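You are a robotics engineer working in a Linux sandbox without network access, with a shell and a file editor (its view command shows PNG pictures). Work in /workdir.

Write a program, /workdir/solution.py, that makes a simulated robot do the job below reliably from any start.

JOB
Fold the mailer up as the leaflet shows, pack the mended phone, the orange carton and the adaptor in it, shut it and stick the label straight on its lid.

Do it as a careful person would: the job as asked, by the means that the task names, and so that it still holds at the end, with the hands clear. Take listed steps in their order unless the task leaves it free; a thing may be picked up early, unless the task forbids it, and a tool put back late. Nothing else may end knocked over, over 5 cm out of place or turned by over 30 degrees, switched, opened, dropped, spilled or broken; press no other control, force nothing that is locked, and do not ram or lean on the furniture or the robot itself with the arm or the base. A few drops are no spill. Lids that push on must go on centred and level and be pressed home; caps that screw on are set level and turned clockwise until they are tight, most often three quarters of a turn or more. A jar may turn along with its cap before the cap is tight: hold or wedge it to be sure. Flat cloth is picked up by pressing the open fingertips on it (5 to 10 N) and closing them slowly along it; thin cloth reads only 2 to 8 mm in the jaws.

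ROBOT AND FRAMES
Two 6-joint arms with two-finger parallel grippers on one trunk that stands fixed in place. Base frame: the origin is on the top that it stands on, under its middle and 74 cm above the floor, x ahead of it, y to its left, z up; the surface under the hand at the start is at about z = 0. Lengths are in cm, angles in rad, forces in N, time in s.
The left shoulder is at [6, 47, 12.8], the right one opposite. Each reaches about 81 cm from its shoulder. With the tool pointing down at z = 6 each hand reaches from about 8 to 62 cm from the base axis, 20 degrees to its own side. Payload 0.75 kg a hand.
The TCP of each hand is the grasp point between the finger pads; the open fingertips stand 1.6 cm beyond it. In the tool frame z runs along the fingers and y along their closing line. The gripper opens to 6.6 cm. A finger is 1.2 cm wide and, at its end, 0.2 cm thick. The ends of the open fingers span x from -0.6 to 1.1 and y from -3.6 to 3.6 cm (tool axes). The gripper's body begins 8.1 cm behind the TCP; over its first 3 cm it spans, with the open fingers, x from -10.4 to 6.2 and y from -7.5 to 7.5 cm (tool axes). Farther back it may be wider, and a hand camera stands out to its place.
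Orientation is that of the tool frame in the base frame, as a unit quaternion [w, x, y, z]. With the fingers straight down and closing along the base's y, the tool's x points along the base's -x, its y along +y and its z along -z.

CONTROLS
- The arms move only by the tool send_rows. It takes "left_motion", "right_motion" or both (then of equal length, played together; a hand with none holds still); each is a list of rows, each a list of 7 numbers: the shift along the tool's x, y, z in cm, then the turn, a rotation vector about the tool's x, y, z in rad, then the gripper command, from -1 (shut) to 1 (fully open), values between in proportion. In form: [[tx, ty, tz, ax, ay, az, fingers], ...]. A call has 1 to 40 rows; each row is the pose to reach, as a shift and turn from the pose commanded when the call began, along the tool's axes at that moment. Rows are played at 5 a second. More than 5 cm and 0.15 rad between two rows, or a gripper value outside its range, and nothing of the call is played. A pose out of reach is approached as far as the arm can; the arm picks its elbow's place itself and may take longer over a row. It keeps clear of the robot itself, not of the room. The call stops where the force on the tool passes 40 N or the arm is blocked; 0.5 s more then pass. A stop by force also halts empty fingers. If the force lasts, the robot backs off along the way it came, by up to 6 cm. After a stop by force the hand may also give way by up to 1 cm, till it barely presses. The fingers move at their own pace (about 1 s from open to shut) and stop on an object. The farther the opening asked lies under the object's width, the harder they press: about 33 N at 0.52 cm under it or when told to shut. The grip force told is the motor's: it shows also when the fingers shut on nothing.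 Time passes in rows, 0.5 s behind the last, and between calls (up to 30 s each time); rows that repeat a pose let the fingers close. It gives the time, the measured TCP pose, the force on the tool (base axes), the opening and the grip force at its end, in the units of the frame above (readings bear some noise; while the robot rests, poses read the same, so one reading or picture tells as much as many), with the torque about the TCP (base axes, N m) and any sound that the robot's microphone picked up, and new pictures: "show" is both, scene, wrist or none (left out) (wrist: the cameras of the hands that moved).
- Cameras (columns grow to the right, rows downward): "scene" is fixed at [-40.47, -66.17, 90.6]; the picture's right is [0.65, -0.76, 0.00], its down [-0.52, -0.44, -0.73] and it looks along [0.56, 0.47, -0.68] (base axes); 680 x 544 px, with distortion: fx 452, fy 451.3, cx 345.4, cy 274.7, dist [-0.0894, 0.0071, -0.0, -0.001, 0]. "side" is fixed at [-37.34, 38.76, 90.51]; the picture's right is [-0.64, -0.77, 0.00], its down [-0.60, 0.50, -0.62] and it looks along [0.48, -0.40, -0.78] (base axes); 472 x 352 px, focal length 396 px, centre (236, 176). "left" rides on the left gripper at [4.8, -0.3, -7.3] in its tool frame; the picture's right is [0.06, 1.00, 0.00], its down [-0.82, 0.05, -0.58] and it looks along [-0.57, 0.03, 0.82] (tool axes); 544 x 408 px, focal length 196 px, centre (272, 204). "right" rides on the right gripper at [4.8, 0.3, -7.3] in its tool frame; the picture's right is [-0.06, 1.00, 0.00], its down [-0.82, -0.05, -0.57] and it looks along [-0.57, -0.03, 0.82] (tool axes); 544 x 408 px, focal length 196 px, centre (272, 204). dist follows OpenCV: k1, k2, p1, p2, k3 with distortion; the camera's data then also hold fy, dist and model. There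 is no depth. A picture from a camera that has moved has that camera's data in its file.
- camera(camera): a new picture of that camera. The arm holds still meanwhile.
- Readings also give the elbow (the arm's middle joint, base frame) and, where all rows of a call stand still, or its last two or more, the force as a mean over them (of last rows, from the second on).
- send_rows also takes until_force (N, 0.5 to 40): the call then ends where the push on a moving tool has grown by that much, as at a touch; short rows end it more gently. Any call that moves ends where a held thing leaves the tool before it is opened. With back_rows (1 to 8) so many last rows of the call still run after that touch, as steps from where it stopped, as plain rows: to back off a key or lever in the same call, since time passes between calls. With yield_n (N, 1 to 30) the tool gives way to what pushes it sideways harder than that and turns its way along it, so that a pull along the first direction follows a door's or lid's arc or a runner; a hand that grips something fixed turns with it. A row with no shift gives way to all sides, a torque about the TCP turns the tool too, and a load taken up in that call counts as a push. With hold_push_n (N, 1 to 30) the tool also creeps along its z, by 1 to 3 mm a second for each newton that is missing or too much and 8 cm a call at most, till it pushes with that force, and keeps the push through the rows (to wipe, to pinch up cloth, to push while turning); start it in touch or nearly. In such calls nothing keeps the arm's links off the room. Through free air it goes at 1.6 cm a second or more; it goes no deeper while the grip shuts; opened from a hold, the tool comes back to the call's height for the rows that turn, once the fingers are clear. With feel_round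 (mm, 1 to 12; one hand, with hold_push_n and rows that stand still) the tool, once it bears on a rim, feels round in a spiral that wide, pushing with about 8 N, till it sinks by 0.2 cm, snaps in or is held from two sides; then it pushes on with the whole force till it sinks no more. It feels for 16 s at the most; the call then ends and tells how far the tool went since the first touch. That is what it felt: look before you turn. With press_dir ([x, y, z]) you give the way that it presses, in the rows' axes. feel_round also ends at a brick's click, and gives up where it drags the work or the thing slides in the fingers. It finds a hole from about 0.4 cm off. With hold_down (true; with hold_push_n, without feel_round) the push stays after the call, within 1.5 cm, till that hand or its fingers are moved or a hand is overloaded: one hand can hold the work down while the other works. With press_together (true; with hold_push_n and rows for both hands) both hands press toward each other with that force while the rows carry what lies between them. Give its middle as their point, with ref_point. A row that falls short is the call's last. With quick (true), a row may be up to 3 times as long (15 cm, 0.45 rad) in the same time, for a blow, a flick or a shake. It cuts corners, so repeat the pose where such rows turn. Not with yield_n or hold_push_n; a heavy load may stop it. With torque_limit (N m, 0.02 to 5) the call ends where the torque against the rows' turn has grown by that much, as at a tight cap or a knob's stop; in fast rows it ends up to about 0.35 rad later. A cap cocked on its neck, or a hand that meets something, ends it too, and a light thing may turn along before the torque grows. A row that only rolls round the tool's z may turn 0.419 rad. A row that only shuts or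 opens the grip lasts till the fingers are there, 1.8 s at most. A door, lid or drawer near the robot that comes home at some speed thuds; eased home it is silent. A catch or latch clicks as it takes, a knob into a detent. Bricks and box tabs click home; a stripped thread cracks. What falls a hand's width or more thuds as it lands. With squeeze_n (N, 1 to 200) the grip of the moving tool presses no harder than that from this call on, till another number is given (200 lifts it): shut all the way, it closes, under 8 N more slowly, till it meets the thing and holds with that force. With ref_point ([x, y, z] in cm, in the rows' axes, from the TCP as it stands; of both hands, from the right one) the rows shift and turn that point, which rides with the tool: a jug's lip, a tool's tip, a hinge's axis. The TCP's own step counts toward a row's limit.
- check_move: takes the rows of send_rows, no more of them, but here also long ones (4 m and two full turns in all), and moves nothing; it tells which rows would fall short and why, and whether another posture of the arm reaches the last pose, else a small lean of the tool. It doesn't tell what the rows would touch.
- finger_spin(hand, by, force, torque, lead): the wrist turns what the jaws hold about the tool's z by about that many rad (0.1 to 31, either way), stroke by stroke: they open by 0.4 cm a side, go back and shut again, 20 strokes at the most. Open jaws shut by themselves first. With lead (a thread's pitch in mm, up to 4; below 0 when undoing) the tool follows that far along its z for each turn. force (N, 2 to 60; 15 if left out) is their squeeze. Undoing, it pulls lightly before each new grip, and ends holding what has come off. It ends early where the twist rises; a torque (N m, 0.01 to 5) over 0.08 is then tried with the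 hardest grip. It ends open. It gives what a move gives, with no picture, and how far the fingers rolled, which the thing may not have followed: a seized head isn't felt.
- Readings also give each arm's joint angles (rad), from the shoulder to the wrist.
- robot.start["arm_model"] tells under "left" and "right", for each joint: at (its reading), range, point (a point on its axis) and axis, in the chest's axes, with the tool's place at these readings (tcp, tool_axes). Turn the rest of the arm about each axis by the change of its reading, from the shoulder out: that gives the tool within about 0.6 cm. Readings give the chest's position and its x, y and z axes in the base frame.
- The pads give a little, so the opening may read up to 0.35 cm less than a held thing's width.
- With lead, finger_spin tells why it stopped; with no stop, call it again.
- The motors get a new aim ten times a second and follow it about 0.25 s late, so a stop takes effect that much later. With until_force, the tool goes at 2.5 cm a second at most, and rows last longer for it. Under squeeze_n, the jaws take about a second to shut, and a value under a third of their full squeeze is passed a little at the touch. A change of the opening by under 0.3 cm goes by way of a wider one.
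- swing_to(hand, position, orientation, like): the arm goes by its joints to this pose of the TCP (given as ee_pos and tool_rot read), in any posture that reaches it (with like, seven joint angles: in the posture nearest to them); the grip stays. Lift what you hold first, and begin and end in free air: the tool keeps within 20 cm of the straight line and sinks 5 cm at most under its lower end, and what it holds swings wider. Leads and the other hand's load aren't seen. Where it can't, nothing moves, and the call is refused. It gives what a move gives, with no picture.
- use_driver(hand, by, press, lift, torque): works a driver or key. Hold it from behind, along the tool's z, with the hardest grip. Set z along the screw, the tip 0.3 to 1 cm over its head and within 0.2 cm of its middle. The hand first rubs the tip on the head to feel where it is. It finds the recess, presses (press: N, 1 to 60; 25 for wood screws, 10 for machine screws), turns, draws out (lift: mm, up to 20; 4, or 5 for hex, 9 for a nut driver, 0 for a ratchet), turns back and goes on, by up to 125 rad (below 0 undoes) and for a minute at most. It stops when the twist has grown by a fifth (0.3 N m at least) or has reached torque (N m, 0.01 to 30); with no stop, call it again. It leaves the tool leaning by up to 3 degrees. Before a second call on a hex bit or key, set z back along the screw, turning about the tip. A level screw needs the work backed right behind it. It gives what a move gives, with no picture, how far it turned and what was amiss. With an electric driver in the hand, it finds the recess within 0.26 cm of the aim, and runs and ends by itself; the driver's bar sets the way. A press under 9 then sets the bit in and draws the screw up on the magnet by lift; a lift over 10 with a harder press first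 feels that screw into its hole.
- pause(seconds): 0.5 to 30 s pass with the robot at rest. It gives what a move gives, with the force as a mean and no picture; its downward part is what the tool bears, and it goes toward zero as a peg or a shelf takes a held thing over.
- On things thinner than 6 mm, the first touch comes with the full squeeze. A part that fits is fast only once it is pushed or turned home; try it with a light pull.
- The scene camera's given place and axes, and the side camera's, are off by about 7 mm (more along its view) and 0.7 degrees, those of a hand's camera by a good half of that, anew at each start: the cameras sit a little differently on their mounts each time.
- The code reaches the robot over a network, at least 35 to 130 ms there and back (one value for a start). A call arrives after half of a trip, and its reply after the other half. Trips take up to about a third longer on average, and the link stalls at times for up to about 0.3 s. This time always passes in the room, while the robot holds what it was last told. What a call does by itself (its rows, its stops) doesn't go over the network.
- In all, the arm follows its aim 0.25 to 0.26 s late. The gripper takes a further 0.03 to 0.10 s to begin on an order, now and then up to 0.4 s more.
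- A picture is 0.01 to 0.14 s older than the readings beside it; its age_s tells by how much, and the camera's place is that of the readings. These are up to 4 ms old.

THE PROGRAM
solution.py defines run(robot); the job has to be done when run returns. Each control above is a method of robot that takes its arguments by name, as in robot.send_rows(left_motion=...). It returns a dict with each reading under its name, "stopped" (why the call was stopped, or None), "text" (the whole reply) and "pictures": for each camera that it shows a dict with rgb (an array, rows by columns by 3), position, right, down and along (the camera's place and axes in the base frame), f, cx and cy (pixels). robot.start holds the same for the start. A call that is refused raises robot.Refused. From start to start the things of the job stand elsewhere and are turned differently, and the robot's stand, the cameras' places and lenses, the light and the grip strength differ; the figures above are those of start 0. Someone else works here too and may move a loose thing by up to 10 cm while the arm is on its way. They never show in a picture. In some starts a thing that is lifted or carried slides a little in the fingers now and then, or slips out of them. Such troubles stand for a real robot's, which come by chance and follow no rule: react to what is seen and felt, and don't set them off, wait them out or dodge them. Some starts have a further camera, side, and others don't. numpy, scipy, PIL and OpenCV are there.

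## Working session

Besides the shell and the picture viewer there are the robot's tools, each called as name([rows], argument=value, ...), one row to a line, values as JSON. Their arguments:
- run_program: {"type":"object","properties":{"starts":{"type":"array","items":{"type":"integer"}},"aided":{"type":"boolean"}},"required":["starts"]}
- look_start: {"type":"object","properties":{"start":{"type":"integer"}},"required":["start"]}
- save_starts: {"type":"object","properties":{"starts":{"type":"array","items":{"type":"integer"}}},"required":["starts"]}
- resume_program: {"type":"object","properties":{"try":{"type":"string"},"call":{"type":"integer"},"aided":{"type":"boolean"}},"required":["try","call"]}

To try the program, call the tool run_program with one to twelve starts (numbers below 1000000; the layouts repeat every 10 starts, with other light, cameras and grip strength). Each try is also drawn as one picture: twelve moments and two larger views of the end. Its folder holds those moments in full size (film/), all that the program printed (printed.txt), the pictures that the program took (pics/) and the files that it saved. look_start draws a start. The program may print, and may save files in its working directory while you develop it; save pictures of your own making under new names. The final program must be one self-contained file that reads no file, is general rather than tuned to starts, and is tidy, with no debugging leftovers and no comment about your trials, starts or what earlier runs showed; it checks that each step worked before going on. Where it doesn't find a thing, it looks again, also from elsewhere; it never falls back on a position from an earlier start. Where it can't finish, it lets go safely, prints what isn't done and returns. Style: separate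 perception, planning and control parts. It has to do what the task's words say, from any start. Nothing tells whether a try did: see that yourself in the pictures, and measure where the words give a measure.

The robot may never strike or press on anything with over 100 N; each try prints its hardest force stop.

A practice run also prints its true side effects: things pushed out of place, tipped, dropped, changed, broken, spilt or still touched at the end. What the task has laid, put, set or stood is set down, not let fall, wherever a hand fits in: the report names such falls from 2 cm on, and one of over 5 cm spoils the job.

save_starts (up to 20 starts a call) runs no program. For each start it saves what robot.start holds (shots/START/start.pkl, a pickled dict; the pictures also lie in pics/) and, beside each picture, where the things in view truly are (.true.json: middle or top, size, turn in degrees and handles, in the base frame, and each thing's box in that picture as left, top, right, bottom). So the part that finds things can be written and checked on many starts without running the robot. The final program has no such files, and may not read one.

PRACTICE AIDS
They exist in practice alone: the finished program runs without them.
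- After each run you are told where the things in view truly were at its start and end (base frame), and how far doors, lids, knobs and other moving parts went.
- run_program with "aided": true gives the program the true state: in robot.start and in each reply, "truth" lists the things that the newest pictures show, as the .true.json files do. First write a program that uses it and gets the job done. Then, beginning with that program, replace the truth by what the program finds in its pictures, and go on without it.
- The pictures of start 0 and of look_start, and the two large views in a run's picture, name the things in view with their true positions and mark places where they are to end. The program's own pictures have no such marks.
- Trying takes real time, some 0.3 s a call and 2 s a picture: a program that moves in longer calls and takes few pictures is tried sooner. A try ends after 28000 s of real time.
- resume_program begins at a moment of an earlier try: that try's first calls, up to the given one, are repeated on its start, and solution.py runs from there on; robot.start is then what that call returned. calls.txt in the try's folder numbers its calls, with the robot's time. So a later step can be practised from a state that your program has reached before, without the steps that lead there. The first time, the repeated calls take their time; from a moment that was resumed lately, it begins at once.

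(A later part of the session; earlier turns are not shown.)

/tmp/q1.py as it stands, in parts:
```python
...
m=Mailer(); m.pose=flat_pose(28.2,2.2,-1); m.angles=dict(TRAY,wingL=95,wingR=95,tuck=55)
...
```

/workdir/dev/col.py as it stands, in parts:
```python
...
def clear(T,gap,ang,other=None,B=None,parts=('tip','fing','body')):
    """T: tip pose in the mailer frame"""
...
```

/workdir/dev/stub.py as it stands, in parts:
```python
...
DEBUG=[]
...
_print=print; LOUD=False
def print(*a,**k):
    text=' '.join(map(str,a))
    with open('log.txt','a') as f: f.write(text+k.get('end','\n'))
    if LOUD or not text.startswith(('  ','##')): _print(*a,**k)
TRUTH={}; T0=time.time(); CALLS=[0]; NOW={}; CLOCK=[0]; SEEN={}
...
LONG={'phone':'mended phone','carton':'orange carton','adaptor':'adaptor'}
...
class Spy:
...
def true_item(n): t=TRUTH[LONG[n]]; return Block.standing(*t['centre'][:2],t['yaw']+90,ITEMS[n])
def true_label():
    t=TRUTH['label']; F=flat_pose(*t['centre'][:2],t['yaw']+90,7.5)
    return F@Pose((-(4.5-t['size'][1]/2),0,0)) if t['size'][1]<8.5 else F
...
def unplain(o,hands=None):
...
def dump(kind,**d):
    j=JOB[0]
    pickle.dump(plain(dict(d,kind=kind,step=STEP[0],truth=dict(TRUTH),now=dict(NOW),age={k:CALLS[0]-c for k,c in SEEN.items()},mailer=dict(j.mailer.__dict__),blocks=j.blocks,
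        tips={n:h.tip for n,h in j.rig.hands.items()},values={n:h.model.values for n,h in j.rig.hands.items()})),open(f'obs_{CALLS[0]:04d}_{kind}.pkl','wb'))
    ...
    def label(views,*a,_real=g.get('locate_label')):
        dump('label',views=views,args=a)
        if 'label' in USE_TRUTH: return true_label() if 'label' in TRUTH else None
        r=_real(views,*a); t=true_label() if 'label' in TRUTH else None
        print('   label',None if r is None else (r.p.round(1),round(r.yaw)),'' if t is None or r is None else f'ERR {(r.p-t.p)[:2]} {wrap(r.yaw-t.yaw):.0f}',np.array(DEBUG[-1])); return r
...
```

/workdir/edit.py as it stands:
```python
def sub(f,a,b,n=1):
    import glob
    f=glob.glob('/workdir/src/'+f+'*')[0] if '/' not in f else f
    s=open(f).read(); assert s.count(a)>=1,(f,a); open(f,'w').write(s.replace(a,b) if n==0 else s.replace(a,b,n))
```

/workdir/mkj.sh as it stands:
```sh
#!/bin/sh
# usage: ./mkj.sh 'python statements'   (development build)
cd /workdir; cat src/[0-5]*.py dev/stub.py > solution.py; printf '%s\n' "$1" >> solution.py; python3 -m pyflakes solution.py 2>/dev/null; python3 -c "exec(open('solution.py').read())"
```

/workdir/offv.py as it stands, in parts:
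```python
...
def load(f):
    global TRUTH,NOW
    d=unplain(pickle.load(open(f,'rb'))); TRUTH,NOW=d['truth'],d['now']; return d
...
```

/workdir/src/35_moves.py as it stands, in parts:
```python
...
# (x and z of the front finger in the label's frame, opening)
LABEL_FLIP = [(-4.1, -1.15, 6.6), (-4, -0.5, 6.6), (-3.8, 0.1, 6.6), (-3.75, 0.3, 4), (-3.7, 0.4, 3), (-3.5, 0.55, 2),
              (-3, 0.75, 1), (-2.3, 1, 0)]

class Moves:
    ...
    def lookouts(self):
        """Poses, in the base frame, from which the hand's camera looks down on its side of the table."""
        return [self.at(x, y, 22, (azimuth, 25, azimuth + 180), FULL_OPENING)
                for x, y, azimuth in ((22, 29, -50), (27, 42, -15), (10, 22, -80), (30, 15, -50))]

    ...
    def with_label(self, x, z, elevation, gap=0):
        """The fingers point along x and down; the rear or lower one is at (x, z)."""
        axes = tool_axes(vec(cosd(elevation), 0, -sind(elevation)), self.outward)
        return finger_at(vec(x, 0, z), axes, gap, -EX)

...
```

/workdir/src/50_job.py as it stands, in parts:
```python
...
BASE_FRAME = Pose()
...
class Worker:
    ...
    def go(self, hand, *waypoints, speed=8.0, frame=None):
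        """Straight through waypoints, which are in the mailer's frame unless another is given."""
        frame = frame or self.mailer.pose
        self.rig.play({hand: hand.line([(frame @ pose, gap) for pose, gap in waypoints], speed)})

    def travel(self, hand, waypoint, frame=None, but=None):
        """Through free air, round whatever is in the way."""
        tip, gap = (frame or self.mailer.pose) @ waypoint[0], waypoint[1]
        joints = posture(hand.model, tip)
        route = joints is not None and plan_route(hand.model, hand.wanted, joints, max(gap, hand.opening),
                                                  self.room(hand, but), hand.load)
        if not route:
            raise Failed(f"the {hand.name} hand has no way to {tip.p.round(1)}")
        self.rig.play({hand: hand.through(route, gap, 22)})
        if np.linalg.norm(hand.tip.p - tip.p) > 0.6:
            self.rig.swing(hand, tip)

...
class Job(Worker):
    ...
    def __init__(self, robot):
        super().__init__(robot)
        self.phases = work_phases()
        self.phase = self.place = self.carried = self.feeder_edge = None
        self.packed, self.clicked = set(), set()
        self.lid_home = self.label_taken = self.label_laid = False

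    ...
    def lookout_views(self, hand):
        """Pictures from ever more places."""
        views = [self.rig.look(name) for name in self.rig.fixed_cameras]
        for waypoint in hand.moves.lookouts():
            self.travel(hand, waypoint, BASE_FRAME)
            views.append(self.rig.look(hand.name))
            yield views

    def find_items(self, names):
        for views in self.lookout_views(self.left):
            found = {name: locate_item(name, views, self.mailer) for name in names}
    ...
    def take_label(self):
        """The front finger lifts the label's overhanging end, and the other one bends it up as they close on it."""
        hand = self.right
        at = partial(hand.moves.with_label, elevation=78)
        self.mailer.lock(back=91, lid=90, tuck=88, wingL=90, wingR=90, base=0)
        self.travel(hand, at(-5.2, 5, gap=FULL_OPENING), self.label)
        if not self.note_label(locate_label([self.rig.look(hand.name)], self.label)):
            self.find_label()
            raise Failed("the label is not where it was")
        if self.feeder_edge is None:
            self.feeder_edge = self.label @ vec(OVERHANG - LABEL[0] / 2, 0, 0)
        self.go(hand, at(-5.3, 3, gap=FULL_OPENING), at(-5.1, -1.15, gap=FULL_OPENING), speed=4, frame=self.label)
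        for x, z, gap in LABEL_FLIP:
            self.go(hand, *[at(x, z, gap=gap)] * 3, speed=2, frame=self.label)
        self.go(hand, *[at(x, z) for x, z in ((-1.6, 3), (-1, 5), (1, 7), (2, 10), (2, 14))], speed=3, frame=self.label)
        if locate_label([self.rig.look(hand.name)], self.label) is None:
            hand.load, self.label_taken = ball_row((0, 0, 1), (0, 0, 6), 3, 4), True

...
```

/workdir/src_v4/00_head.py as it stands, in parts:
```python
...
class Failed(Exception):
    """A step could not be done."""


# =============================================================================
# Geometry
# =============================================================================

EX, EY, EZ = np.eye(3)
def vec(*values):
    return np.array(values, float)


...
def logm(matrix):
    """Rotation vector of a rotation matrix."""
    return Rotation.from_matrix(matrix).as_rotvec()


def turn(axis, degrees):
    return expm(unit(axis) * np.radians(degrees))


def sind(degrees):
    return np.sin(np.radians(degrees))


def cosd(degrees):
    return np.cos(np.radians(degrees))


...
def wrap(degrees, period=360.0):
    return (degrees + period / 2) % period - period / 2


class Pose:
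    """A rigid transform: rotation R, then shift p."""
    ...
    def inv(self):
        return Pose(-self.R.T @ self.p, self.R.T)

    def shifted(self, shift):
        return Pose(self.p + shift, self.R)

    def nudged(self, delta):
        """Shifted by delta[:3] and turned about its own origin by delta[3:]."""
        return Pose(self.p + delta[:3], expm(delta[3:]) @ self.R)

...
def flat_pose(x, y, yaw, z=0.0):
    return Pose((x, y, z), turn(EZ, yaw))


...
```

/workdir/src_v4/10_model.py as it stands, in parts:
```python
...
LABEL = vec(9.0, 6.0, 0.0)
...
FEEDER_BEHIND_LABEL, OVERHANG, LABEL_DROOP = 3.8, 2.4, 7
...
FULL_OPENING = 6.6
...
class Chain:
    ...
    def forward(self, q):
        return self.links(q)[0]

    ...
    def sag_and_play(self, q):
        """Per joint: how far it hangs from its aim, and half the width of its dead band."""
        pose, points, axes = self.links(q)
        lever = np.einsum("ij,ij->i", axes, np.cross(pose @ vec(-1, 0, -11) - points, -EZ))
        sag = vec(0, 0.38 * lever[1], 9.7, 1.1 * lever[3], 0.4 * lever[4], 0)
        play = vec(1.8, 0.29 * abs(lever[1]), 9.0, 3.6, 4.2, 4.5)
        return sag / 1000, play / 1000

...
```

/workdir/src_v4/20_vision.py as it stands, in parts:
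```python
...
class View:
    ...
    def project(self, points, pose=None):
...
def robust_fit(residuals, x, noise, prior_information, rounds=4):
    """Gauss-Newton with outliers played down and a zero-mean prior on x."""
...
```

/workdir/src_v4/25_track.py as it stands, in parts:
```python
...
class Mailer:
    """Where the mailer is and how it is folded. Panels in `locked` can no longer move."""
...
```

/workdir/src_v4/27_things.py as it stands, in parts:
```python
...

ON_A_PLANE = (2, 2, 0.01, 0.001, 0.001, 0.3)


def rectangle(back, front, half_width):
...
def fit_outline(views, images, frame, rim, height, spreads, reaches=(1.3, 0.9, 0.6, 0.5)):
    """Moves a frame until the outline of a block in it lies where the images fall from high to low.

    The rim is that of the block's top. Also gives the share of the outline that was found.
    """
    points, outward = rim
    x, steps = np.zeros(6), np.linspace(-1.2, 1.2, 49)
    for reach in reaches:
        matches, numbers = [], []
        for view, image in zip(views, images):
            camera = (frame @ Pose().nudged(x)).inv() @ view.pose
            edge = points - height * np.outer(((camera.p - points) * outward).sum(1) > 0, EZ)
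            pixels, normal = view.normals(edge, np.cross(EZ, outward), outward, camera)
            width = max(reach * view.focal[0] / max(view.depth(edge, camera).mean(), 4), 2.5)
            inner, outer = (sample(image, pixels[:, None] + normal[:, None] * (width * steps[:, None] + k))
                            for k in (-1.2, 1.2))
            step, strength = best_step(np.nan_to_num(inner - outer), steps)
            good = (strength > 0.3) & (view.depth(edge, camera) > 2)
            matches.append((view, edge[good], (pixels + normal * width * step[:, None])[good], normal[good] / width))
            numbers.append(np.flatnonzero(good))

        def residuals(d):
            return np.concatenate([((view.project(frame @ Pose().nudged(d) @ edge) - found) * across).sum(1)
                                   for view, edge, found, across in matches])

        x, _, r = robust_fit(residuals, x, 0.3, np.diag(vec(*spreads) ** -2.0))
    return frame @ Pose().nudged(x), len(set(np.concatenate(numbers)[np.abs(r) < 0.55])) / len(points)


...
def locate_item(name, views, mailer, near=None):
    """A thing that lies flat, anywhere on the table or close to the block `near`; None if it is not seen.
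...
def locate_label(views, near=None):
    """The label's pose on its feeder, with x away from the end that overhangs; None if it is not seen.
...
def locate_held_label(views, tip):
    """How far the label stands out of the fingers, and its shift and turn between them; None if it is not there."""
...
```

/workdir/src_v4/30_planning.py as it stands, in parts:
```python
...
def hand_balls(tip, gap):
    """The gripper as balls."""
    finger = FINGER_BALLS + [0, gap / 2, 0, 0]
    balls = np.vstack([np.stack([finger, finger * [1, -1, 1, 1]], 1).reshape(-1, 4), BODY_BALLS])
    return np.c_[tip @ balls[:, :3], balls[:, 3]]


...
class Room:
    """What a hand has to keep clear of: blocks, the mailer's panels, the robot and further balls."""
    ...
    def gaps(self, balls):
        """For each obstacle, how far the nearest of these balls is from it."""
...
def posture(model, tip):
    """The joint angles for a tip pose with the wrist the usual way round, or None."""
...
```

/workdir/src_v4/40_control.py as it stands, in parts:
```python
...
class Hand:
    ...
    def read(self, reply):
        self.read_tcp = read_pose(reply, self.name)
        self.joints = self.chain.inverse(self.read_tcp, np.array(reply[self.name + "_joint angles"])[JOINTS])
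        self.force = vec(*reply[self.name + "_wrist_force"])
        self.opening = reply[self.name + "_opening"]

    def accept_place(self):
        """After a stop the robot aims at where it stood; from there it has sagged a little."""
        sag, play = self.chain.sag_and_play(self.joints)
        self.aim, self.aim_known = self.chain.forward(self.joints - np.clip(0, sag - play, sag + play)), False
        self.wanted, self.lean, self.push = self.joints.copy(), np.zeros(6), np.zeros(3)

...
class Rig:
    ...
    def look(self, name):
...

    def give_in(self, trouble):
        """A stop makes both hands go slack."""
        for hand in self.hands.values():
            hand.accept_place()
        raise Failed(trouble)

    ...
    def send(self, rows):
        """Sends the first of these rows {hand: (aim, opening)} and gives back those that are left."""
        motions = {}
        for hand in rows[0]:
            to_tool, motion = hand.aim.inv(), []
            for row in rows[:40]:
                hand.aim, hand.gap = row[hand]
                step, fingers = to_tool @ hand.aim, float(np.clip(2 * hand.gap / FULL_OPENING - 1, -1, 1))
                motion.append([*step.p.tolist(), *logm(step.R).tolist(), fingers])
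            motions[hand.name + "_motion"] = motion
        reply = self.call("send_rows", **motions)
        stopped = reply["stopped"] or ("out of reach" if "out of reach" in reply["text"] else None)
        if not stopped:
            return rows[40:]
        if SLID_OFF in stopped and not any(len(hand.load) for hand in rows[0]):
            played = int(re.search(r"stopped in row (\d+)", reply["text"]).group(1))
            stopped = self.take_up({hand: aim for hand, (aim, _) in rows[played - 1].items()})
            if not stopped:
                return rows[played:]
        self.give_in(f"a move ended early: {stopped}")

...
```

```bash
cd /workdir; tail -3 runs/133_start358/log.txt | cut -c1-600; tail -3 runs/133_start358/calls.txt | cut -c1-700; grep -h "out of reach" runs/1[0-3]*/log.txt | cut -c1-300 | tail -12; ls runs/133_start347/pics | tail -5
```

```text
mark 1 call 39
   label (array([ 23.9, -50.1,   7.5]), 13) ERR [0.12 0.27] -0 [1.31 1.  ]
   >> call 42 right hand out of reach, approached as far as the arm can: row 9 (row 9: the arm would meet the robot's body; short by 0.7 cm and 0.0 rad)
40 59.2 s send_rows
41 59.3 s camera
42 61.8 s send_rows
pack the carton: a move ended early: out of reach.
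   >> call 506 left hand out of reach, approached as far as the arm can: row 2 (row 2: the arm would meet the robot's body; short by 1.0 cm and 0.0 rad)
pack the carton: a move ended early: out of reach.
   >> call 459 left hand out of reach, approached as far as the arm can: row 2 (row 2: the arm would meet the robot's body; short by 0.7 cm and 0.0 rad)
pack the carton: a move ended early: out of reach.
   >> call 473 left hand out of reach, approached as far as the arm can: row 2 (row 2: the arm would meet the robot's body; short by 0.7 cm and 0.0 rad)
pack the carton: a move ended early: out of reach.
   >> call 487 left hand out of reach, approached as far as the arm can: row 2 (row 2: the arm would meet the robot's body; short by 0.6 cm and 0.0 rad)
pack the carton: a move ended early: out of reach.
   >> call 501 left hand out of reach, approached as far as the arm can: row 2 (row 2: the arm would meet the robot's body; short by 0.7 cm and 0.0 rad)
pack the carton: a move ended early: out of reach.
   >> call 42 right hand out of reach, approached as far as the arm can: row 9 (row 9: the arm would meet the robot's body; short by 0.7 cm and 0.0 rad)
044_left.png
048_right.json
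048_right.png
062_right.json
062_right.png
```

```bash
cd /workdir; cat > /tmp/e.py <<'EOF'
def probe(job):
    hand=job.right
    for ang,off in ((-12,0),(0,0),(20,0),(-12,25),(0,-20)):
      for el in (78,84):
        at=partial(hand.moves.with_label,elevation=el); row=''
        for name,wp in (('down',at(-4.95,0.22-6.6*cosd(el),gap=6.6)),('half',at(-3.35,0.55,gap=2)),('shut',at(-2.15,1,gap=0))):
            lo,hi=13,21
            for k in range(5):
                d=(lo+hi)/2; F=flat_pose(6+d*cosd(ang),-47+d*sind(ang),ang+off,7.5); q=posture(hand.model,F@wp[0])
                ok=False
                if q is not None:
                    aim=hand.chain.forward(q-hand.chain.sag_and_play(q)[0]); rows=[]
                    for A in (aim.shifted(8*EZ),aim):
                        st=hand.aim.inv()@A; rows.append([*st.p.tolist(),*logm(st.R).tolist(),2*wp[1]/6.6-1])
                    t=job.rig.robot.check_move(right_motion=rows)['text']; ok='short' not in t.replace('fall short','')
                    if k==0 and not row and el==78 and ang==-12 and not off: _print(t[:300])
                lo,hi=(lo,d) if ok else (d,hi)
            F=flat_pose(6+hi*cosd(ang),-47+hi*sind(ang),ang+off,7.5)
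            row+=f' {name} d={hi:.2f} gap={Room({}).gaps(hand_balls(F@wp[0],wp[1]))["robot"]:.1f}'
        _print(ang,off,el,row)
def first(job):
    job.travel(job.right, job.right.moves.with_label(-5.2, 5, 78, FULL_OPENING), job.label); probe(job)
RESUME='131_start302/state_01.pkl'
EXP=first
EOF
./mkj.sh "$(cat /tmp/e.py)"
```

```text
(no output)
```

resume_program(try="131_start302", call=39)

```text
start 302: the program ran to its end; ended at 64 s after 151 calls; force stops 0; side effects: none; picture: runs/134_start302/film.png
truly, at the start (base frame, cm): mailer middle [19.9, -4.8, 0.2], turned -102.0 degrees; mended phone middle [6.2, 21.9, 0.8], turned -108.0 degrees; mailer inside top [20.3, -4.9, 0.3], turned -102.0 degrees; orange carton middle [6.2, 33.3, 0.8], turned -110.0 degrees; adaptor middle [27.7, 23.9, 1.1], turned -108.0 degrees; label middle [24.0, -46.6, 7.5], turned -78.0 degrees; mailer back wall middle [29.4, -6.9, 0.2], turned to -0.0 degrees (shut 90.0, open 0.0); mailer right back ear middle [26.6, -19.3, 0.2], turned to 0.0 degrees (shut 90.0, open 0.0); mailer lid middle [38.7, -8.9, 0.2], turned to -0.0 degrees (shut 90.0, open 0.0); mailer left inner wall middle [24.6, 16.3, 0.2], turned to 0.0 degrees (shut 90.0, open 0.0); mailer right outer wall middle [17.0, -18.4, 0.2], turned to 0.0 degrees (shut 90.0, open 0.0); mailer right lid wing middle [36.2, -20.5, 0.2], turned to 0.0 degrees (shut 90.0, open 0.0); mailer left wall top middle [23.7, 12.5, 0.2], turned to 0.0 degrees (shut 90.0, open 0.0); mailer left back ear middle [32.0, 5.6, 0.2], turned to 0.0 degrees (shut 90.0, open 0.0); mailer right wall top middle [16.1, -22.2, 0.2], turned to 0.0 degrees (shut 90.0, open 0.0); mailer left outer wall middle [22.9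, 8.7, 0.2], turned to 0.0 degrees (shut 90.0, open 0.0)
truly, at the end (base frame, cm): mailer middle [19.9, -4.8, 0.2], turned -102.0 degrees; mended phone middle [6.2, 21.9, 0.8], turned -108.0 degrees; mailer inside top [20.3, -4.9, 0.3], turned -102.0 degrees; orange carton middle [6.2, 33.3, 0.8], turned -110.0 degrees; adaptor middle [27.7, 23.9, 1.1], turned -108.0 degrees; label middle [24.0, -46.6, 7.5], turned -78.0 degrees; label feeder middle [27.7, -45.8, 3.8], turned -78.0 degrees; mailer left inner wall middle [24.6, 16.3, 0.2], turned to 0.0 degrees (shut 90.0, open 0.0); mailer right inner wall middle [15.3, -25.9, 0.2], turned to 0.0 degrees (shut 90.0, open 0.0); leaflet middle [49.4, -51.1, 13.3], turned -83.0 degrees; mailer left wall top middle [23.7, 12.5, 0.2], turned to 0.0 degrees (shut 90.0, open 0.0); mailer right wall top middle [16.1, -22.2, 0.2], turned to 0.0 degrees (shut 90.0, open 0.0); mailer left outer wall middle [22.9, 8.7, 0.2], turned to 0.0 degrees (shut 90.0, open 0.0); mailer left front ear middle [13.3, 9.7, 0.2], turned to -0.0 degrees (shut 90.0, open 0.0); mailer right back ear middle [26.6, -19.3, 0.2], turned to 0.0 degrees (shut 90.0, open 0.0); mailer right outer wall middle [17.0, -18.4, 0.2], turned to 0.0 degrees (shut 90.0, open 0.0)
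truly, parts that move: mailer back wall turns from 90 (shut) to 0 (open) degrees: -0 at the start, -0 to -0 on the way, -0 at the end; mailer right back ear turns from 90 (shut) to 0 (open) degrees: 0 at the start, 0 to 0 on the way, 0 at the end; mailer lid turns from 90 (shut) to 0 (open) degrees: -0 at the start, -0 to -0 on the way, -0 at the end; mailer left inner wall turns from 90 (shut) to 0 (open) degrees: 0 at the start, 0 to 0 on the way, 0 at the end; mailer right outer wall turns from 90 (shut) to 0 (open) degrees: 0 at the start, 0 to 0 on the way, 0 at the end; mailer right lid wing turns from 90 (shut) to 0 (open) degrees: 0 at the start, 0 to 0 on the way, 0 at the end; mailer left wall top turns from 90 (shut) to 0 (open) degrees: 0 at the start, 0 to 0 on the way, 0 at the end; mailer left back ear turns from 90 (shut) to 0 (open) degrees: 0 at the start, 0 to 0 on the way, 0 at the end
right hand would fall short: row 2 (row 2: the arm would meet the robot's body; short by 1.1 cm and 0.0 rad; no clear posture reaches the last pose from here)
-12 0 78  down d=17.75 gap=-1.6 half d=17.50 gap=-1.6 shut d=17.00 gap=-1.6
-12 0 84  down d=17.25 gap=-0.5 half d=17.25 gap=-0.5 shut d=17.00 gap=-0.3
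0 0 78  down d=17.00 gap=-2.2 half d=16.75 gap=-2.1 shut d=16.25 gap=-2.2
0 0 84  down d=16.50 gap=-1.1 half d=16.50 gap=-1.1 shut d=16.25 gap=-0.9
20 0 78  down d=17.50 gap=-1.8 half d=17.25 gap=-1.8 shut d=17.00 gap=-1.6
20 0 84  down d=17.00 gap=-0.7 half d=17.25 gap=-0.5 shut d=14.75 gap=-1.8
-12 25 78  down d=17.50 gap=-0.8 half d=17.00 gap=-0.8 shut d=16.75 gap=-0.8
-12 25 84  down d=16.75 gap=-0.1 half d=17.00 gap=0.1 shut d=16.50 gap=0.1
0 -20 78  down d=17.00 gap=-1.9 half d=16.50 gap=-1.9 shut d=16.25 gap=-1.8
0 -20 84  down d=16.25 gap=-1.1 half d=16.50 gap=-0.8 shut d=15.25 gap=-1.3
```

```bash
cd /workdir; python3 - <<'EOF'
exec(open('/workdir/edit.py').read())
sub('35','''LABEL_FLIP = [(-4.1, -1.15, 6.6), (-4, -0.5, 6.6), (-3.8, 0.1, 6.6), (-3.75, 0.3, 4), (-3.7, 0.4, 3), (-3.5, 0.55, 2),
              (-3, 0.75, 1), (-2.3, 1, 0)]''','''LABEL_FLIP = [(-5, 0, 6.6), (-4.7, -1, 6.6), (-3.95, -1.15, 6.6), (-3.85, -0.5, 6.6), (-3.65, 0.1, 6.6),
              (-3.6, 0.3, 4), (-3.55, 0.4, 3), (-3.35, 0.55, 2), (-2.85, 0.75, 1), (-2.2, 1, 0)]''')
sub('00','''    """A step could not be done."""
''','''    """A step could not be done."""


class FellShort(Failed):
    """The robot did not let a hand go all the way."""
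''')
sub('50','''        if self.feeder_edge is None:
            self.feeder_edge = self.label @ vec(OVERHANG - LABEL[0] / 2, 0, 0)
        self.go(hand, at(-5.3, 3, gap=FULL_OPENING), at(-5.1, -1.15, gap=FULL_OPENING), speed=4, frame=self.label)
        for x, z, gap in LABEL_FLIP:
            self.go(hand, *[at(x, z, gap=gap)] * 3, speed=2, frame=self.label)
''','''        if self.feeder_edge is None:
            self.feeder_edge = self.label @ vec(OVERHANG - LABEL[0] / 2, 0, 0)
        if (self.label.inv() @ self.feeder_edge)[0] + LABEL[0] / 2 < 0.7:
            raise Failed("too little of the label overhangs its feeder")
        for x, z, gap in LABEL_FLIP:
            with suppress(FellShort):  # the feeder may stand close to the shoulder
                self.go(hand, *[at(x, z, gap=gap)] * 3, speed=2.5, frame=self.label)
''')
sub('40','''    def give_in(self, trouble):
        """A stop makes both hands go slack."""
        for hand in self.hands.values():
            hand.accept_place()
        raise Failed(trouble)''','''    def give_in(self, trouble, kind=Failed):
        """A stop makes both hands go slack."""
        for hand in self.hands.values():
            hand.accept_place()
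        raise kind(trouble)''')
sub('40','''        stopped = reply["stopped"] or ("out of reach" if "out of reach" in reply["text"] else None)
        if not stopped:
''','''        stopped = reply["stopped"]
        if not stopped and "out of reach" in reply["text"]:
            self.give_in("a pose was out of reach", FellShort)
        if not stopped:
''')
EOF
cat /tmp/eq.py; cat /tmp/q1.py; cat rv.py; grep -n "def robust_fit" -A22 src/20_vision.py; grep -n "def best_step" -A10 src/2*.py; ls runs/*/obs_*item*.pkl | wc -l
```

```text
import sys,glob,pickle,hashlib
src=''.join(open(f).read() for f in sorted(glob.glob(f'/workdir/{sys.argv[1]}/[0-5]*.py')))+open('/workdir/dev/stub.py').read()
exec(src); print=_print
def show(r):
    if isinstance(r,Pose): return np.r_[r.p,r.yaw].round(3)
    if isinstance(r,Block): return show(r.pose)
    if isinstance(r,tuple): return [show(x) for x in r]
    return r if r is None else np.round(r,3)
for f in sorted(glob.glob('/workdir/runs/127_start214/obs_*.pkl')):
    kind=f.split('_')[-1][:-4]
    if kind=='track' and int(f.split('_')[-2])%7: continue
    d=unplain(pickle.load(open(f,'rb'))); m=Mailer(); m.__dict__.update(d['mailer'])
    if kind=='track': m.track(d['views'],*d['args']); r=(m.pose,list(m.angles.values()))
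    elif kind.startswith('item'): r=locate_item(kind[4:],d['views'],m,*d['args'])
    elif kind=='label': r=locate_label(d['views'],*d['args'])
    elif kind=='held': r=locate_held_label(d['views'],*d['args'])
    else: continue
    print(f[-20:],show(r))
S=pickle.load(open('/workdir/shots/2/start.pkl','rb')); print(show(find_blank([View(p,n) for n,p in S['pictures'].items()])))
exec(open('/workdir/rv.py').read())
m=Mailer(); m.pose=flat_pose(28.2,2.2,-1); m.angles=dict(TRAY,wingL=95,wingR=95,tuck=55)
R='130_start307'; V={n:rview(R,n) for n in (455,457,460,461,462,464,466,447,'009') if glob.glob(f'/workdir/runs/{R}/pics/{n}_*.png')}
print({n:v.name for n,v in V.items()})
for ns in ([462],[447],[460,461,462],[460,461,462,464],[460,461,462,464,466]):
    ns=[n for n in ns if n in V]; DEBUG.clear(); r=locate_item('phone',[V[n] for n in ns],m); print(ns,r and (r.pose.p,r.pose.yaw),DEBUG)
ims=[]
for n in (462,447,457):
    v=V[n]; ims.append(np.vstack([cv2.resize(np.uint8(255*np.clip(x,0,1)),(544,408)) for x in (colour_of('phone',v,m),v.not_red*~v.card,0.5-v.yellow/2)]))
cv2.imwrite('/workdir/pics/a.png',np.hstack(ims))
v=V[462]
for nm,(x,y) in dict(frame=(270,200),frame2=(280,164),screen=(280,182),keys=(290,215),table=(230,150)).items(): print(nm,v.rgb[y,x],v.yellow[y,x],v.not_red[y,x],v.bright[y,x])
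exec(open('/workdir/off.py').read())
def rview(run,n):
    f=glob.glob(f'/workdir/runs/{run}/pics/{n}_*.png')[0]; d=json.load(open(f[:-3]+'json')); d['rgb']=cv2.imread(f)[...,::-1].copy()
    return View(d,f.split('_')[-1][:-4])
107:def robust_fit(residuals, x, noise, prior_information, rounds=4):
108-    """Gauss-Newton with outliers played down and a zero-mean prior on x."""
109-    for _ in range(rounds):
110-        r, jac = jacobian(residuals, x)
111-        weight = 0.25 / noise ** 2 / (1 + (r / (2 * noise)) ** 2) ** 2
112-        information = jac.T @ (jac * weight[:, None])
113-        x = x - np.linalg.solve(information + prior_information, jac.T @ (weight * r) + prior_information @ x)
114-    return x, information, residuals(x)
115-
116-
117-# ---- the hand camera's mount, from the fingers that it sees ----
118-
119-def finger_edges(opening):
120-    """Points on the fingers' outlines in the TCP frame, with the edges' directions and outsides."""
121-    rows = []
122-    for s in (1, -1):
123-        inner, outer = opening / 2 + 0.05, opening / 2 + FINGER_END
124-        rows += [((x, s * inner, 0), (1, 0, 0), (0, -s, 1)) for x in np.linspace(-0.25, 0.25, 5)]
125-        for start, along, outward, length in (((-0.5, s * inner, 0), (-0.306, s * 0.073, -1), (-1, -s, 0), 3.5),
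126-                                              ((0.5, s * outer, 0), (0.233, s * 0.343, -1), (1, s * 0.3, 0.5), 2.5)):
127-            rows += [(start + t * vec(*along), along, outward) for t in np.linspace(0.4, length, 10)]
128-    points, along, outward = (np.array(column, float) for column in zip(*rows))
129-    return TIP @ points, along, outward
src/20_vision.py:97:def best_step(response, offsets):
src/20_vision.py-98-    """For each row of edge responses: the strongest one's offset, and its strength."""
src/20_vision.py-99-    rows = np.arange(len(response))
src/20_vision.py-100-    liking = np.exp(-0.5 * (offsets / offsets[-1]) ** 2)
src/20_vision.py-101-    k = np.clip((response * liking).argmax(1), 1, len(offsets) - 2)
src/20_vision.py-102-    a, b, c = response[rows, k - 1], response[rows, k], response[rows, k + 1]
src/20_vision.py-103-    fraction = np.clip(0.5 * (a - c) / np.minimum(a - 2 * b + c, -1e-6), -1, 1)
src/20_vision.py-104-    return offsets[k] + fraction * (offsets[1] - offsets[0]), b
src/20_vision.py-105-
src/20_vision.py-106-
src/20_vision.py-107-def robust_fit(residuals, x, noise, prior_information, rounds=4):
524
```

```bash
cd /workdir; python3 - <<'EOF'
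exec(open('/workdir/edit.py').read())
sub('27','''    The rim is that of the block's top. Also gives the share of the outline that was found.
''','''    The rim is that of the block's top. Blur may make the block look larger or smaller all round by a few pixels.
    Also gives the share of the outline that was found.
''')
sub('27','x, steps = np.zeros(6), np.linspace(-1.2, 1.2, 49)','x, steps = np.zeros(7), np.linspace(-1.2, 1.2, 49)')
sub('27','camera = (frame @ Pose().nudged(x)).inv() @ view.pose','camera = (frame @ Pose().nudged(x[:6])).inv() @ view.pose')
sub('27','''            width = max(reach * view.focal[0]''','''            pixels = pixels + x[6] * normal
            width = max(reach * view.focal[0]''')
sub('27','''matches.append((view, edge[good], (pixels + normal * width * step[:, None])[good], normal[good] / width))''','''matches.append((view, edge[good], (pixels + normal * width * step[:, None])[good], normal[good], width))''')
sub('27','''            return np.concatenate([((view.project(frame @ Pose().nudged(d) @ edge) - found) * across).sum(1)
                                   for view, edge, found, across in matches])

        x, _, r = robust_fit(residuals, x, 0.3, np.diag(vec(*spreads) ** -2.0))
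    return frame @ Pose().nudged(x), len(''','''            moved = frame @ Pose().nudged(d[:6])
            return np.concatenate([(((view.project(moved @ edge) - found) * normal).sum(1) + d[6]) / width
                                   for view, edge, found, normal, width in matches])

        x, _, r = robust_fit(residuals, x, 0.3, np.diag(vec(*spreads, BLUR) ** -2.0))
    return frame @ Pose().nudged(x[:6]), len(''')
sub('27','''ON_A_PLANE = (2, 2, 0.01, 0.001, 0.001, 0.3)
''','''ON_A_PLANE = (2, 2, 0.01, 0.001, 0.001, 0.3)
BLUR = 1.0  # px
''')
EOF
cat > /tmp/ev.py <<'EOF'
import sys,glob,pickle
src=''.join(open(f).read() for f in sorted(glob.glob(f'/workdir/{sys.argv[1]}/[0-5]*.py')))+open('/workdir/dev/stub.py').read()
exec(src); print=_print
if len(sys.argv)>3: BLUR=float(sys.argv[3])
out={}
for f in sorted(glob.glob('/workdir/runs/1[12]*/obs_*.pkl')):
    kind=f.split('_')[-1][:-4]
    if kind in('track','search'): continue
    try:
        d=unplain(pickle.load(open(f,'rb'))); m=Mailer(); m.__dict__.update(d['mailer']); TRUTH.clear(); TRUTH.update(d['truth']); DEBUG.clear(); e=None
        if kind.startswith('item'):
            n=kind[4:]; r=locate_item(n,d['views'],m,*d['args']); r=r and r.pose; found=DEBUG[-1][1]
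            if r and LONG[n] in TRUTH and d['age'][LONG[n]]<3: t=true_item(n).pose; e=(*(r.p-t.p)[:2],wrap(r.yaw-t.yaw,180))
        elif kind=='label':
            r=locate_label(d['views'],*d['args']); found=DEBUG[-1][1]
            if r and 'label' in TRUTH: t=true_label(); e=(*(r.p-t.p)[:2],wrap(r.yaw-t.yaw,180))
        elif kind=='held':
            r=locate_held_label(d['views'],*d['args']); found=DEBUG[-1][0]; t=TRUTH.get('label')
            if r and t: c=d['args'][0].inv()@vec(*t['centre']); e=(r[0]-c[2]-4.5,r[1].p[0]-c[0],np.degrees(logm(r[1].R))[1])
        out[f[14:]]=(kind,bool(r),found,e,None if not r or kind=='held' else np.r_[r.p[:2],r.yaw])
    except Exception as x: pass
pickle.dump(out,open(sys.argv[2],'wb'))
EOF
cat > /tmp/cmp.py <<'EOF'
import sys,pickle,numpy as np
np.set_printoptions(precision=2,suppress=True)
A,B=(pickle.load(open(f,'rb')) for f in sys.argv[1:3])
for kind in sorted({v[0] for v in A.values()}):
    for D in (A,B):
        v=[x for x in D.values() if x[0]==kind]; e=np.abs([x[3] for x in v if x[3] is not None]); f=[x[2] for x in v if x[1]]
        print(kind,len(v),'found',len(f),'share q',np.quantile(f,[0,.05,.25]),'err med',np.median(e,0),'q95',np.quantile(e,.95,0),'max',e.max(0))
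for k in A:
    a,b=A[k],B.get(k)
    if b and (a[1]!=b[1] or (a[4] is not None and np.abs(a[4]-b[4])[:2].max()>0.5)): print(k,a[1:],b[1:])
EOF
time (python3 /tmp/ev.py src_v4 /tmp/old.pkl & python3 /tmp/ev.py src /tmp/new.pkl; wait); python3 /tmp/cmp.py /tmp/old.pkl /tmp/new.pkl; python3 /tmp/q1.py | head -6
```

```text
held 24 found 24 share q [0.98 0.98 1.  ] err med [0.16 0.07 0.34] q95 [0.32 0.26 1.24] max [0.38 0.34 2.39]
held 24 found 24 share q [0.98 0.98 1.  ] err med [0.16 0.07 0.36] q95 [0.32 0.27 1.21] max [0.37 0.34 2.4 ]
itemadaptor 141 found 134 share q [0.66 0.73 0.95] err med [0.86 0.17 0.47] q95 [1.27 0.52 2.83] max [1.53 0.64 7.43]
itemadaptor 141 found 135 share q [0.66 0.73 0.95] err med [0.86 0.18 0.43] q95 [1.27 0.52 2.3 ] max [ 1.55  0.64 87.42]
itemcarton 105 found 105 share q [0.79 0.88 1.  ] err med [0.22 0.11 0.37] q95 [0.58 0.25 1.27] max [0.64 1.14 1.7 ]
itemcarton 105 found 105 share q [0.84 0.96 1.  ] err med [0.22 0.11 0.36] q95 [0.59 0.25 1.17] max [0.65 1.14 1.42]
itemphone 113 found 110 share q [0.68 0.75 0.79] err med [0.18 0.1  0.52] q95 [0.51 0.22 1.55] max [0.58 0.42 2.43]
itemphone 113 found 111 share q [0.77 0.93 1.  ] err med [0.2  0.11 0.54] q95 [0.45 0.24 1.25] max [0.54 0.35 3.29]
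label 93 found 60 share q [0.79 0.93 1.  ] err med [0.3  0.15 0.54] q95 [0.73 0.33 2.4 ] max [0.79 0.38 3.06]
label 93 found 60 share q [0.9 1.  1. ] err med [0.27 0.18 0.44] q95 [0.86 0.33 1.37] max [0.9  0.38 2.  ]
111_start127/obs_0513_itemadaptor.pkl (False, 0.5892857142857143, None, None) (True, 0.7142857142857143, (np.float64(-0.013519370373995088), np.float64(-0.06613145863464398), np.float64(87.421826410356)), array([ 26.39,  -3.17, 176.42]))
127_start220/obs_0038_itemadaptor.pkl (False, 0.6428571428571429, None, None) (True, 0.6607142857142857, (np.float64(-0.9334811036500597), np.float64(0.019912533655592313), np.float64(1.3454672700178207)), array([ 16.37,  22.62, 169.35]))
127_start229/obs_0038_itemadaptor.pkl (True, 0.6964285714285714, (np.float64(-0.5917116237930067), np.float64(-0.14952429508143084), np.float64(3.8218319657761413)), array([ 19.11,  19.45, 174.82])) (False, 0.6428571428571429, None, None)
127_start229/obs_0427_itemphone.pkl (False, 0.5, None, None) (True, 0.9285714285714286, (np.float64(-0.09010892881567045), np.float64(-0.17473546888962233), np.float64(0.17353742927738836)), array([23.01, 35.23, 13.17]))
{455: 'left', 457: 'left', 460: 'side', 462: 'left', 464: 'left', 466: 'left', 447: 'left'}
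[462] (array([26.43, 27.52,  0.8 ]), np.float64(151.76229810415649)) [(0.8706119060516357, 1.0)]
[447] (array([31.34, 31.66,  0.8 ]), np.float64(150.90939017306042)) [(0.8814284801483154, 1.0)]
[460, 462] (array([26.43, 27.52,  0.8 ]), np.float64(151.76229810415649)) [(1.5831429958343506, 1.0)]
[460, 462, 464] (array([26.44, 27.5 ,  0.8 ]), np.float64(151.8836744672791)) [(1.702193021774292, 1.0)]
[460, 462, 464, 466] (array([26.45, 27.64,  0.8 ]), np.float64(151.10321925051915)) [(2.306225299835205, 1.0)]
real	0m27.172s
user	0m53.024s
sys	0m0.510s
```

```bash
cd /workdir; python3 - <<'EOF'
import pickle
B=pickle.load(open('/tmp/new.pkl','rb'))
ks=list(B)
for i,k in enumerate(ks):
    v=B[k]
    if v[0].startswith('item') and (not v[1] or v[2]<0.8):
        nx=next((j for j in ks[i+1:] if B[j][0]==v[0] and j.split('/')[0]==k.split('/')[0]),None)
        print(k,v[1],round(v[2],2),v[3] and [round(float(x),1) for x in v[3]],'-> next',nx and (nx[-22:-14],B[nx][1],round(B[nx][2],2)))
EOF
```

```text
111_start127/obs_0038_itemadaptor.pkl True 0.66 [-0.8, -0.0, 2.7] -> next ('s_0063_i', True, 1.0)
111_start127/obs_0061_itemphone.pkl True 0.79 [-0.2, -0.0, -0.8] -> next ('obs_0437', True, 1.0)
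111_start127/obs_0511_itemadaptor.pkl False 0.57 None -> next ('s_0513_i', True, 0.71)
111_start127/obs_0513_itemadaptor.pkl True 0.71 [-0.0, -0.1, 87.4] -> next ('s_0515_i', True, 1.0)
111_start129/obs_0038_itemadaptor.pkl True 0.75 [-0.8, -0.1, 2.9] -> next ('s_0040_i', True, 0.96)
113_start127/obs_0038_itemadaptor.pkl False 0.62 None -> next ('s_0040_i', True, 0.86)
113_start127/obs_0068_itemadaptor.pkl True 0.77 [-1.0, -0.1, 1.4] -> next ('s_0070_i', True, 0.98)
113_start129/obs_0038_itemadaptor.pkl True 0.75 [-0.8, -0.0, 3.5] -> next ('s_0040_i', True, 0.96)
113_start137/obs_0038_itemadaptor.pkl True 0.71 [-0.9, -0.1, 0.1] -> next ('s_0051_i', True, 0.98)
113_start139/obs_0038_itemadaptor.pkl False 0.62 None -> next ('s_0040_i', True, 0.89)
118_start127/obs_0038_itemadaptor.pkl True 0.7 [-0.9, -0.1, 1.5] -> next ('s_0073_i', True, 0.96)
118_start140/obs_0038_itemadaptor.pkl False 0.62 None -> next ('s_0040_i', True, 0.93)
118_start146/obs_0038_itemadaptor.pkl True 0.73 [-0.4, 0.3, 0.5] -> next ('s_0051_i', True, 0.93)
118_start146/obs_0072_itemadaptor.pkl True 0.68 [-0.3, 0.0, 2.4] -> next ('s_0074_i', True, 0.96)
126_start127/obs_0038_itemadaptor.pkl False 0.61 None -> next ('s_0040_i', True, 0.79)
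126_start127/obs_0040_itemadaptor.pkl True 0.79 [-0.7, -0.1, 0.2] -> next ('s_0052_i', True, 0.98)
126_start129/obs_0038_itemadaptor.pkl True 0.75 [-0.9, -0.1, 1.6] -> next ('s_0050_i', True, 0.96)
126_start146/obs_0038_itemadaptor.pkl True 0.75 [-0.4, 0.4, -0.0] -> next ('s_0045_i', True, 0.96)
127_start218/obs_0443_itemphone.pkl False 0.64 None -> next ('obs_0445', True, 0.77)
127_start218/obs_0445_itemphone.pkl True 0.77 [-0.4, 0.1, 0.7] -> next ('obs_0448', True, 1.0)
127_start220/obs_0038_itemadaptor.pkl True 0.66 [-0.9, 0.0, 1.3] -> next ('s_0040_i', True, 0.89)
127_start226/obs_0054_itemadaptor.pkl True 0.77 [-0.3, 0.3, -0.2] -> next ('s_0058_i', True, 0.93)
127_start227/obs_0038_itemadaptor.pkl True 0.71 [-0.8, -0.1, -0.3] -> next ('s_0054_i', True, 0.96)
127_start229/obs_0038_itemadaptor.pkl False 0.64 None -> next ('s_0041_i', True, 0.96)
127_start229/obs_0414_itemphone.pkl False 0.52 None -> next ('obs_0419', True, 1.0)
```

```bash
cd /workdir; sed -i 's/FellShort/OutOfReach/g' src/*.py; python3 - <<'EOF'
exec(open('/workdir/edit.py').read())
sub('00','"""The robot did not let a hand go all the way."""','"""A hand cannot get to where it is wanted."""')
sub('50','''raise Failed(f"the {hand.name} hand has no way to''','''raise OutOfReach(f"the {hand.name} hand has no way to''')
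sub('50','''        for waypoint in hand.moves.lookouts():
            self.travel(hand, waypoint, BASE_FRAME)
            views.append(self.rig.look(hand.name))
            yield views
''','''        for waypoint in hand.moves.lookouts():
            with suppress(OutOfReach):
                self.travel(hand, waypoint, Pose(self.lookout_shift))
            views.append(self.rig.look(hand.name))
            yield views
        self.lookout_shift = turn(EZ, 100) @ self.lookout_shift if self.lookout_shift.any() else 3.5 * EX
''')
sub('50','''        """Pictures from ever more places."""''','''        """Pictures from ever more places. After a search in vain, the next one looks from other places."""''')
sub('50','''        self.packed, self.clicked = set(), set()
''','''        self.packed, self.clicked, self.lookout_shift = set(), set(), np.zeros(3)
''')
EOF
sed -n '/def drag_blank/,/def roll_side/p' src/50_job.py
```

```text
    def drag_blank(self, phase):
        """Clears the way, and draws the flat blank along with a hand in the notch on either side."""
        fixed = Room({"feeder": self.blocks["feeder"]})
        places = {name: choose_place(self.rig.hands, each, fixed) for name, each in self.phases.items()}
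        self.phase, self.place = phase, places[phase]
        route = slide_route(self.mailer.pose, places[phase], {}, fixed)
        dragging = {"left": [self.left.moves.in_notch()]}
        taken = np.vstack([swept_balls(places[name], *each[1:]) for name, each in self.phases.items()]
                          + [swept_balls(pose, {}, dragging) for pose in [self.mailer.pose] + route])
        for name in sorted(ITEMS, key=lambda name: name != self.carried):
            if name == self.carried or self.block(name).gap_to(taken) < 1.5:
                spot = free_spot(self.left, name, taken, self.room(self.left, but=name))
                self.pick(name)
                self.set_down(spot)
        hands = self.rig.hands.values()
        leans = {hand: next((lean for lean in (0, 10, 20, 30) if within_reach(
            hand, self.mailer.pose @ hand.moves.in_notch(0, 5, lean)[0], 0, fixed)), 40) for hand in hands}
        for hand in hands:
            self.travel(hand, hand.moves.in_notch(2, 5, leans[hand]))
        self.observe()

        def both(waypoints, speed):
            self.rig.play({hand: hand.line(waypoints(hand), speed) for hand in hands})

        def in_notch(hand, place, slack, z):
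            return place @ hand.moves.in_notch(slack, z, leans[hand])[0], 0

        start = self.mailer.pose
        both(lambda hand: [in_notch(hand, start, 1.2, 1)], 12)
        both(lambda hand: [in_notch(hand, start, 1.2, -0.3)], 3)
        floor = {hand: hand.tip.p[2] - 0.05 for hand in hands}
        route = slide_route(start, places[phase], {}, fixed)
        both(lambda hand: [in_notch(hand, start, slack, floor[hand]) for slack in (0.6, 0, -0.6)]
             + [in_notch(hand, place, -0.6, floor[hand]) for place in route], 15)
        both(lambda hand: [in_notch(hand, places[phase], 0.6, 0.5), in_notch(hand, places[phase], 1, 8)], 8)
        self.mailer.pose = places[phase]
        self.observe()

    def shift_mailer(self, hand, phase):
        """Slides the mailer along by its front wall."""
        room = Room(self.blocks)
        place = choose_place(self.rig.hands, self.phases[phase], room)
        self.hold_wall(hand)
        self.park(self.other(hand))
        self.stay(hand, push=np.zeros(3), rows=1)
        self.observe(front=87)
        grip = self.mailer.pose.inv() @ hand.goal
        route = slide_route(self.mailer.pose, place, self.mailer.angles, room)
        self.go(hand, *[(pose @ grip, 0) for pose in route], speed=6, frame=BASE_FRAME)
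        self.phase, self.place, self.mailer.pose = phase, place, place
        self.observe()

    # -- folding --

    def lift_front_edge(self):
        """With the back wall held down, a finger's pad on the cut front edge tips the blank up about the back crease.

        Each lift leaves the edge a little higher, which gives the pad a better hold for the next.
        """
        hand, edge = self.right, self.right.moves.before_edge
        self.press(self.left, self.left.moves.on_back_wall(), 18)
        self.travel(hand, edge(1.5, 4))
        self.observe()

        def offset():
            u, _, z = (self.mailer.pose.inv() @ hand.tip).p - edge(0, 0)[0].p
            return -u, z

        for top in (12, 18, 27, 54):
            self.go(hand, edge(1.5, 3.5), edge(0.9, 0.7), speed=15)
            self.go(hand, edge(0.9, -0.4), speed=3)
            floor = offset()[1]
            self.go(hand, edge(-2, floor - 0.1), speed=2)
            touch = offset()[0]
            self.go(hand, *[edge(max(touch, -0.4) - 2.8 if angle < 32 else touch - 0.7, floor, angle)
                            for angle in np.linspace(0, top, top // 6 + 1)[1:]], speed=11)
            self.rig.wait(5 if top < 32 else 0.5)
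            self.go(hand, *[edge(touch + 0.2 * k, floor, top * (1 - k / 8)) for k in range(1, 5)],
                    edge(1.5, floor, 0.35 * top), speed=10)
        self.observe(base=15, back=15)

    def crease_front_wall(self):
        """Bends the front wall just so far that a finger gets under it again once the base lies flat."""
        hand, moves = self.right, self.right.moves
        self.travel(hand, moves.at_front(-15, 6))
        self.go(hand, moves.at_front(-14.5, 0.7), moves.at_front(-12, 0.7), speed=10)
        self.draw_back(self.left, 5, 2)
        self.press(self.left, self.left.moves.on_base())
        self.mailer.angles["base"] = 0
        self.go(hand, *map(moves.behind_front_wall, np.linspace(8, 68, 5)))
        self.go(hand, *map(moves.behind_front_wall, np.linspace(68, 15, 4)), moves.at_front(-15.5, 2),
                moves.at_front(-15.5, 7), moves.at_front(-12, 13), speed=12)
        self.observe(base=0, front=30, back=15)

    def fold_back_wall(self):
        """Pressing the base down lifts the lid; a hand gets under its wing and folds the back wall far over."""
        hand, moves = self.left, self.left.moves
        self.draw_back(hand, 6, 2)
        self.travel(hand, moves.under_wing(3, 6))
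        self.observe(base=self.angle("back"))
        self.press(self.right, clearest(map(self.right.moves.on_base_from_front, (0, 8, 16, 24)), self.mailer.pose))
        self.observe(base=0)
        self.go(hand, moves.under_wing(3), moves.under_wing())
        self.go(hand, *[moves.behind_back_wall(*row) for row in BACK_WALL_UP])
        self.rig.wait(2)
        self.go(hand, *[moves.behind_back_wall(*row) for row in BACK_WALL_RELEASE])
        self.go(hand, (hand.goal.shifted(self.mailer.pose.R @ vec(3, 14, 4)), 0), speed=12, frame=BASE_FRAME)
        self.observe(back=72)

    def fold_front_wall(self):
        hand, moves = self.right, self.right.moves
        self.draw_back(hand, 2, 2)
        self.travel(hand, moves.at_front(-15.5, 5))
        self.observe()
        self.press(self.left, self.left.moves.on_base_at_back())
        self.observe(base=0)
        self.go(hand, moves.at_front(-15, 3), moves.at_front(-14.5, 0.6), moves.at_front(-12.3, 0.6), speed=10)
        self.go(hand, *map(moves.behind_front_wall, np.linspace(8, 135, 10)))
        self.draw_back(self.left, 9, 2)
        self.go(hand, *map(moves.behind_front_wall, np.linspace(135, 165, 4)))
        self.go(hand, *map(moves.behind_front_wall, np.linspace(165, 60, 7)), moves.at_front(-12, 10), speed=12)
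        self.observe(front=74)

    def prop_back_wall(self):
        """Bends the right back ear backwards: it then stands on the table and keeps the back wall upright."""
        hand, round_ear = self.right, self.right.moves.round_back_ear
        self.shift_mailer(self.left, "walls")
        self.lean_wall(87)
        self.travel(hand, backed(round_ear(self.angle("back"), self.angle("backearR"), 3), 5))
        self.observe(front=87)
        wall, ear = self.angle("back"), self.angle("backearR")
        self.go(hand, backed(round_ear(wall, ear, 3), 4), round_ear(wall, ear, 3))
        self.stay(hand, gap=0, rows=3)
        self.go(hand, *[round_ear(92, angle) for angle in np.linspace(ear, -102, 8)], speed=10)
        self.rig.wait(8)
        self.go(hand, *[round_ear(90, angle) for angle in np.linspace(-102, -60, 4)], round_ear(90, -60, 3),
                backed(round_ear(88, -60, 3), 4.5), backed(round_ear(88, -30, 3), 6),
                backed(round_ear(88, 0, 3), 8), speed=10)
        self.observe(back=84, backearR=-58)

    def fold_ear(self, hand, wall):
        name = wall + "ear" + hand.moves.suffix
        self.hold_wall(self.other(hand))
        for stroke in EAR_STROKES[wall]:
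            ear, top = partial(hand.moves.behind_ear, wall, stroke), stroke[-1][0]
            if self.angle(name) > 0.55 * top - 10 and top < 150:
                continue
            self.travel(hand, ear(self.angle(name) - 20))
            self.go(hand, *map(ear, np.linspace(self.angle(name) - 20, top, 14)), speed=10)
            self.rig.wait(1.5)
            self.go(hand, *map(ear, np.linspace(top, 0.55 * top - 20, 7)), speed=12)
            self.draw_back(hand, 3)
            self.observe(**{name: 0.53 * top})

    def roll_side(self, hand):
```

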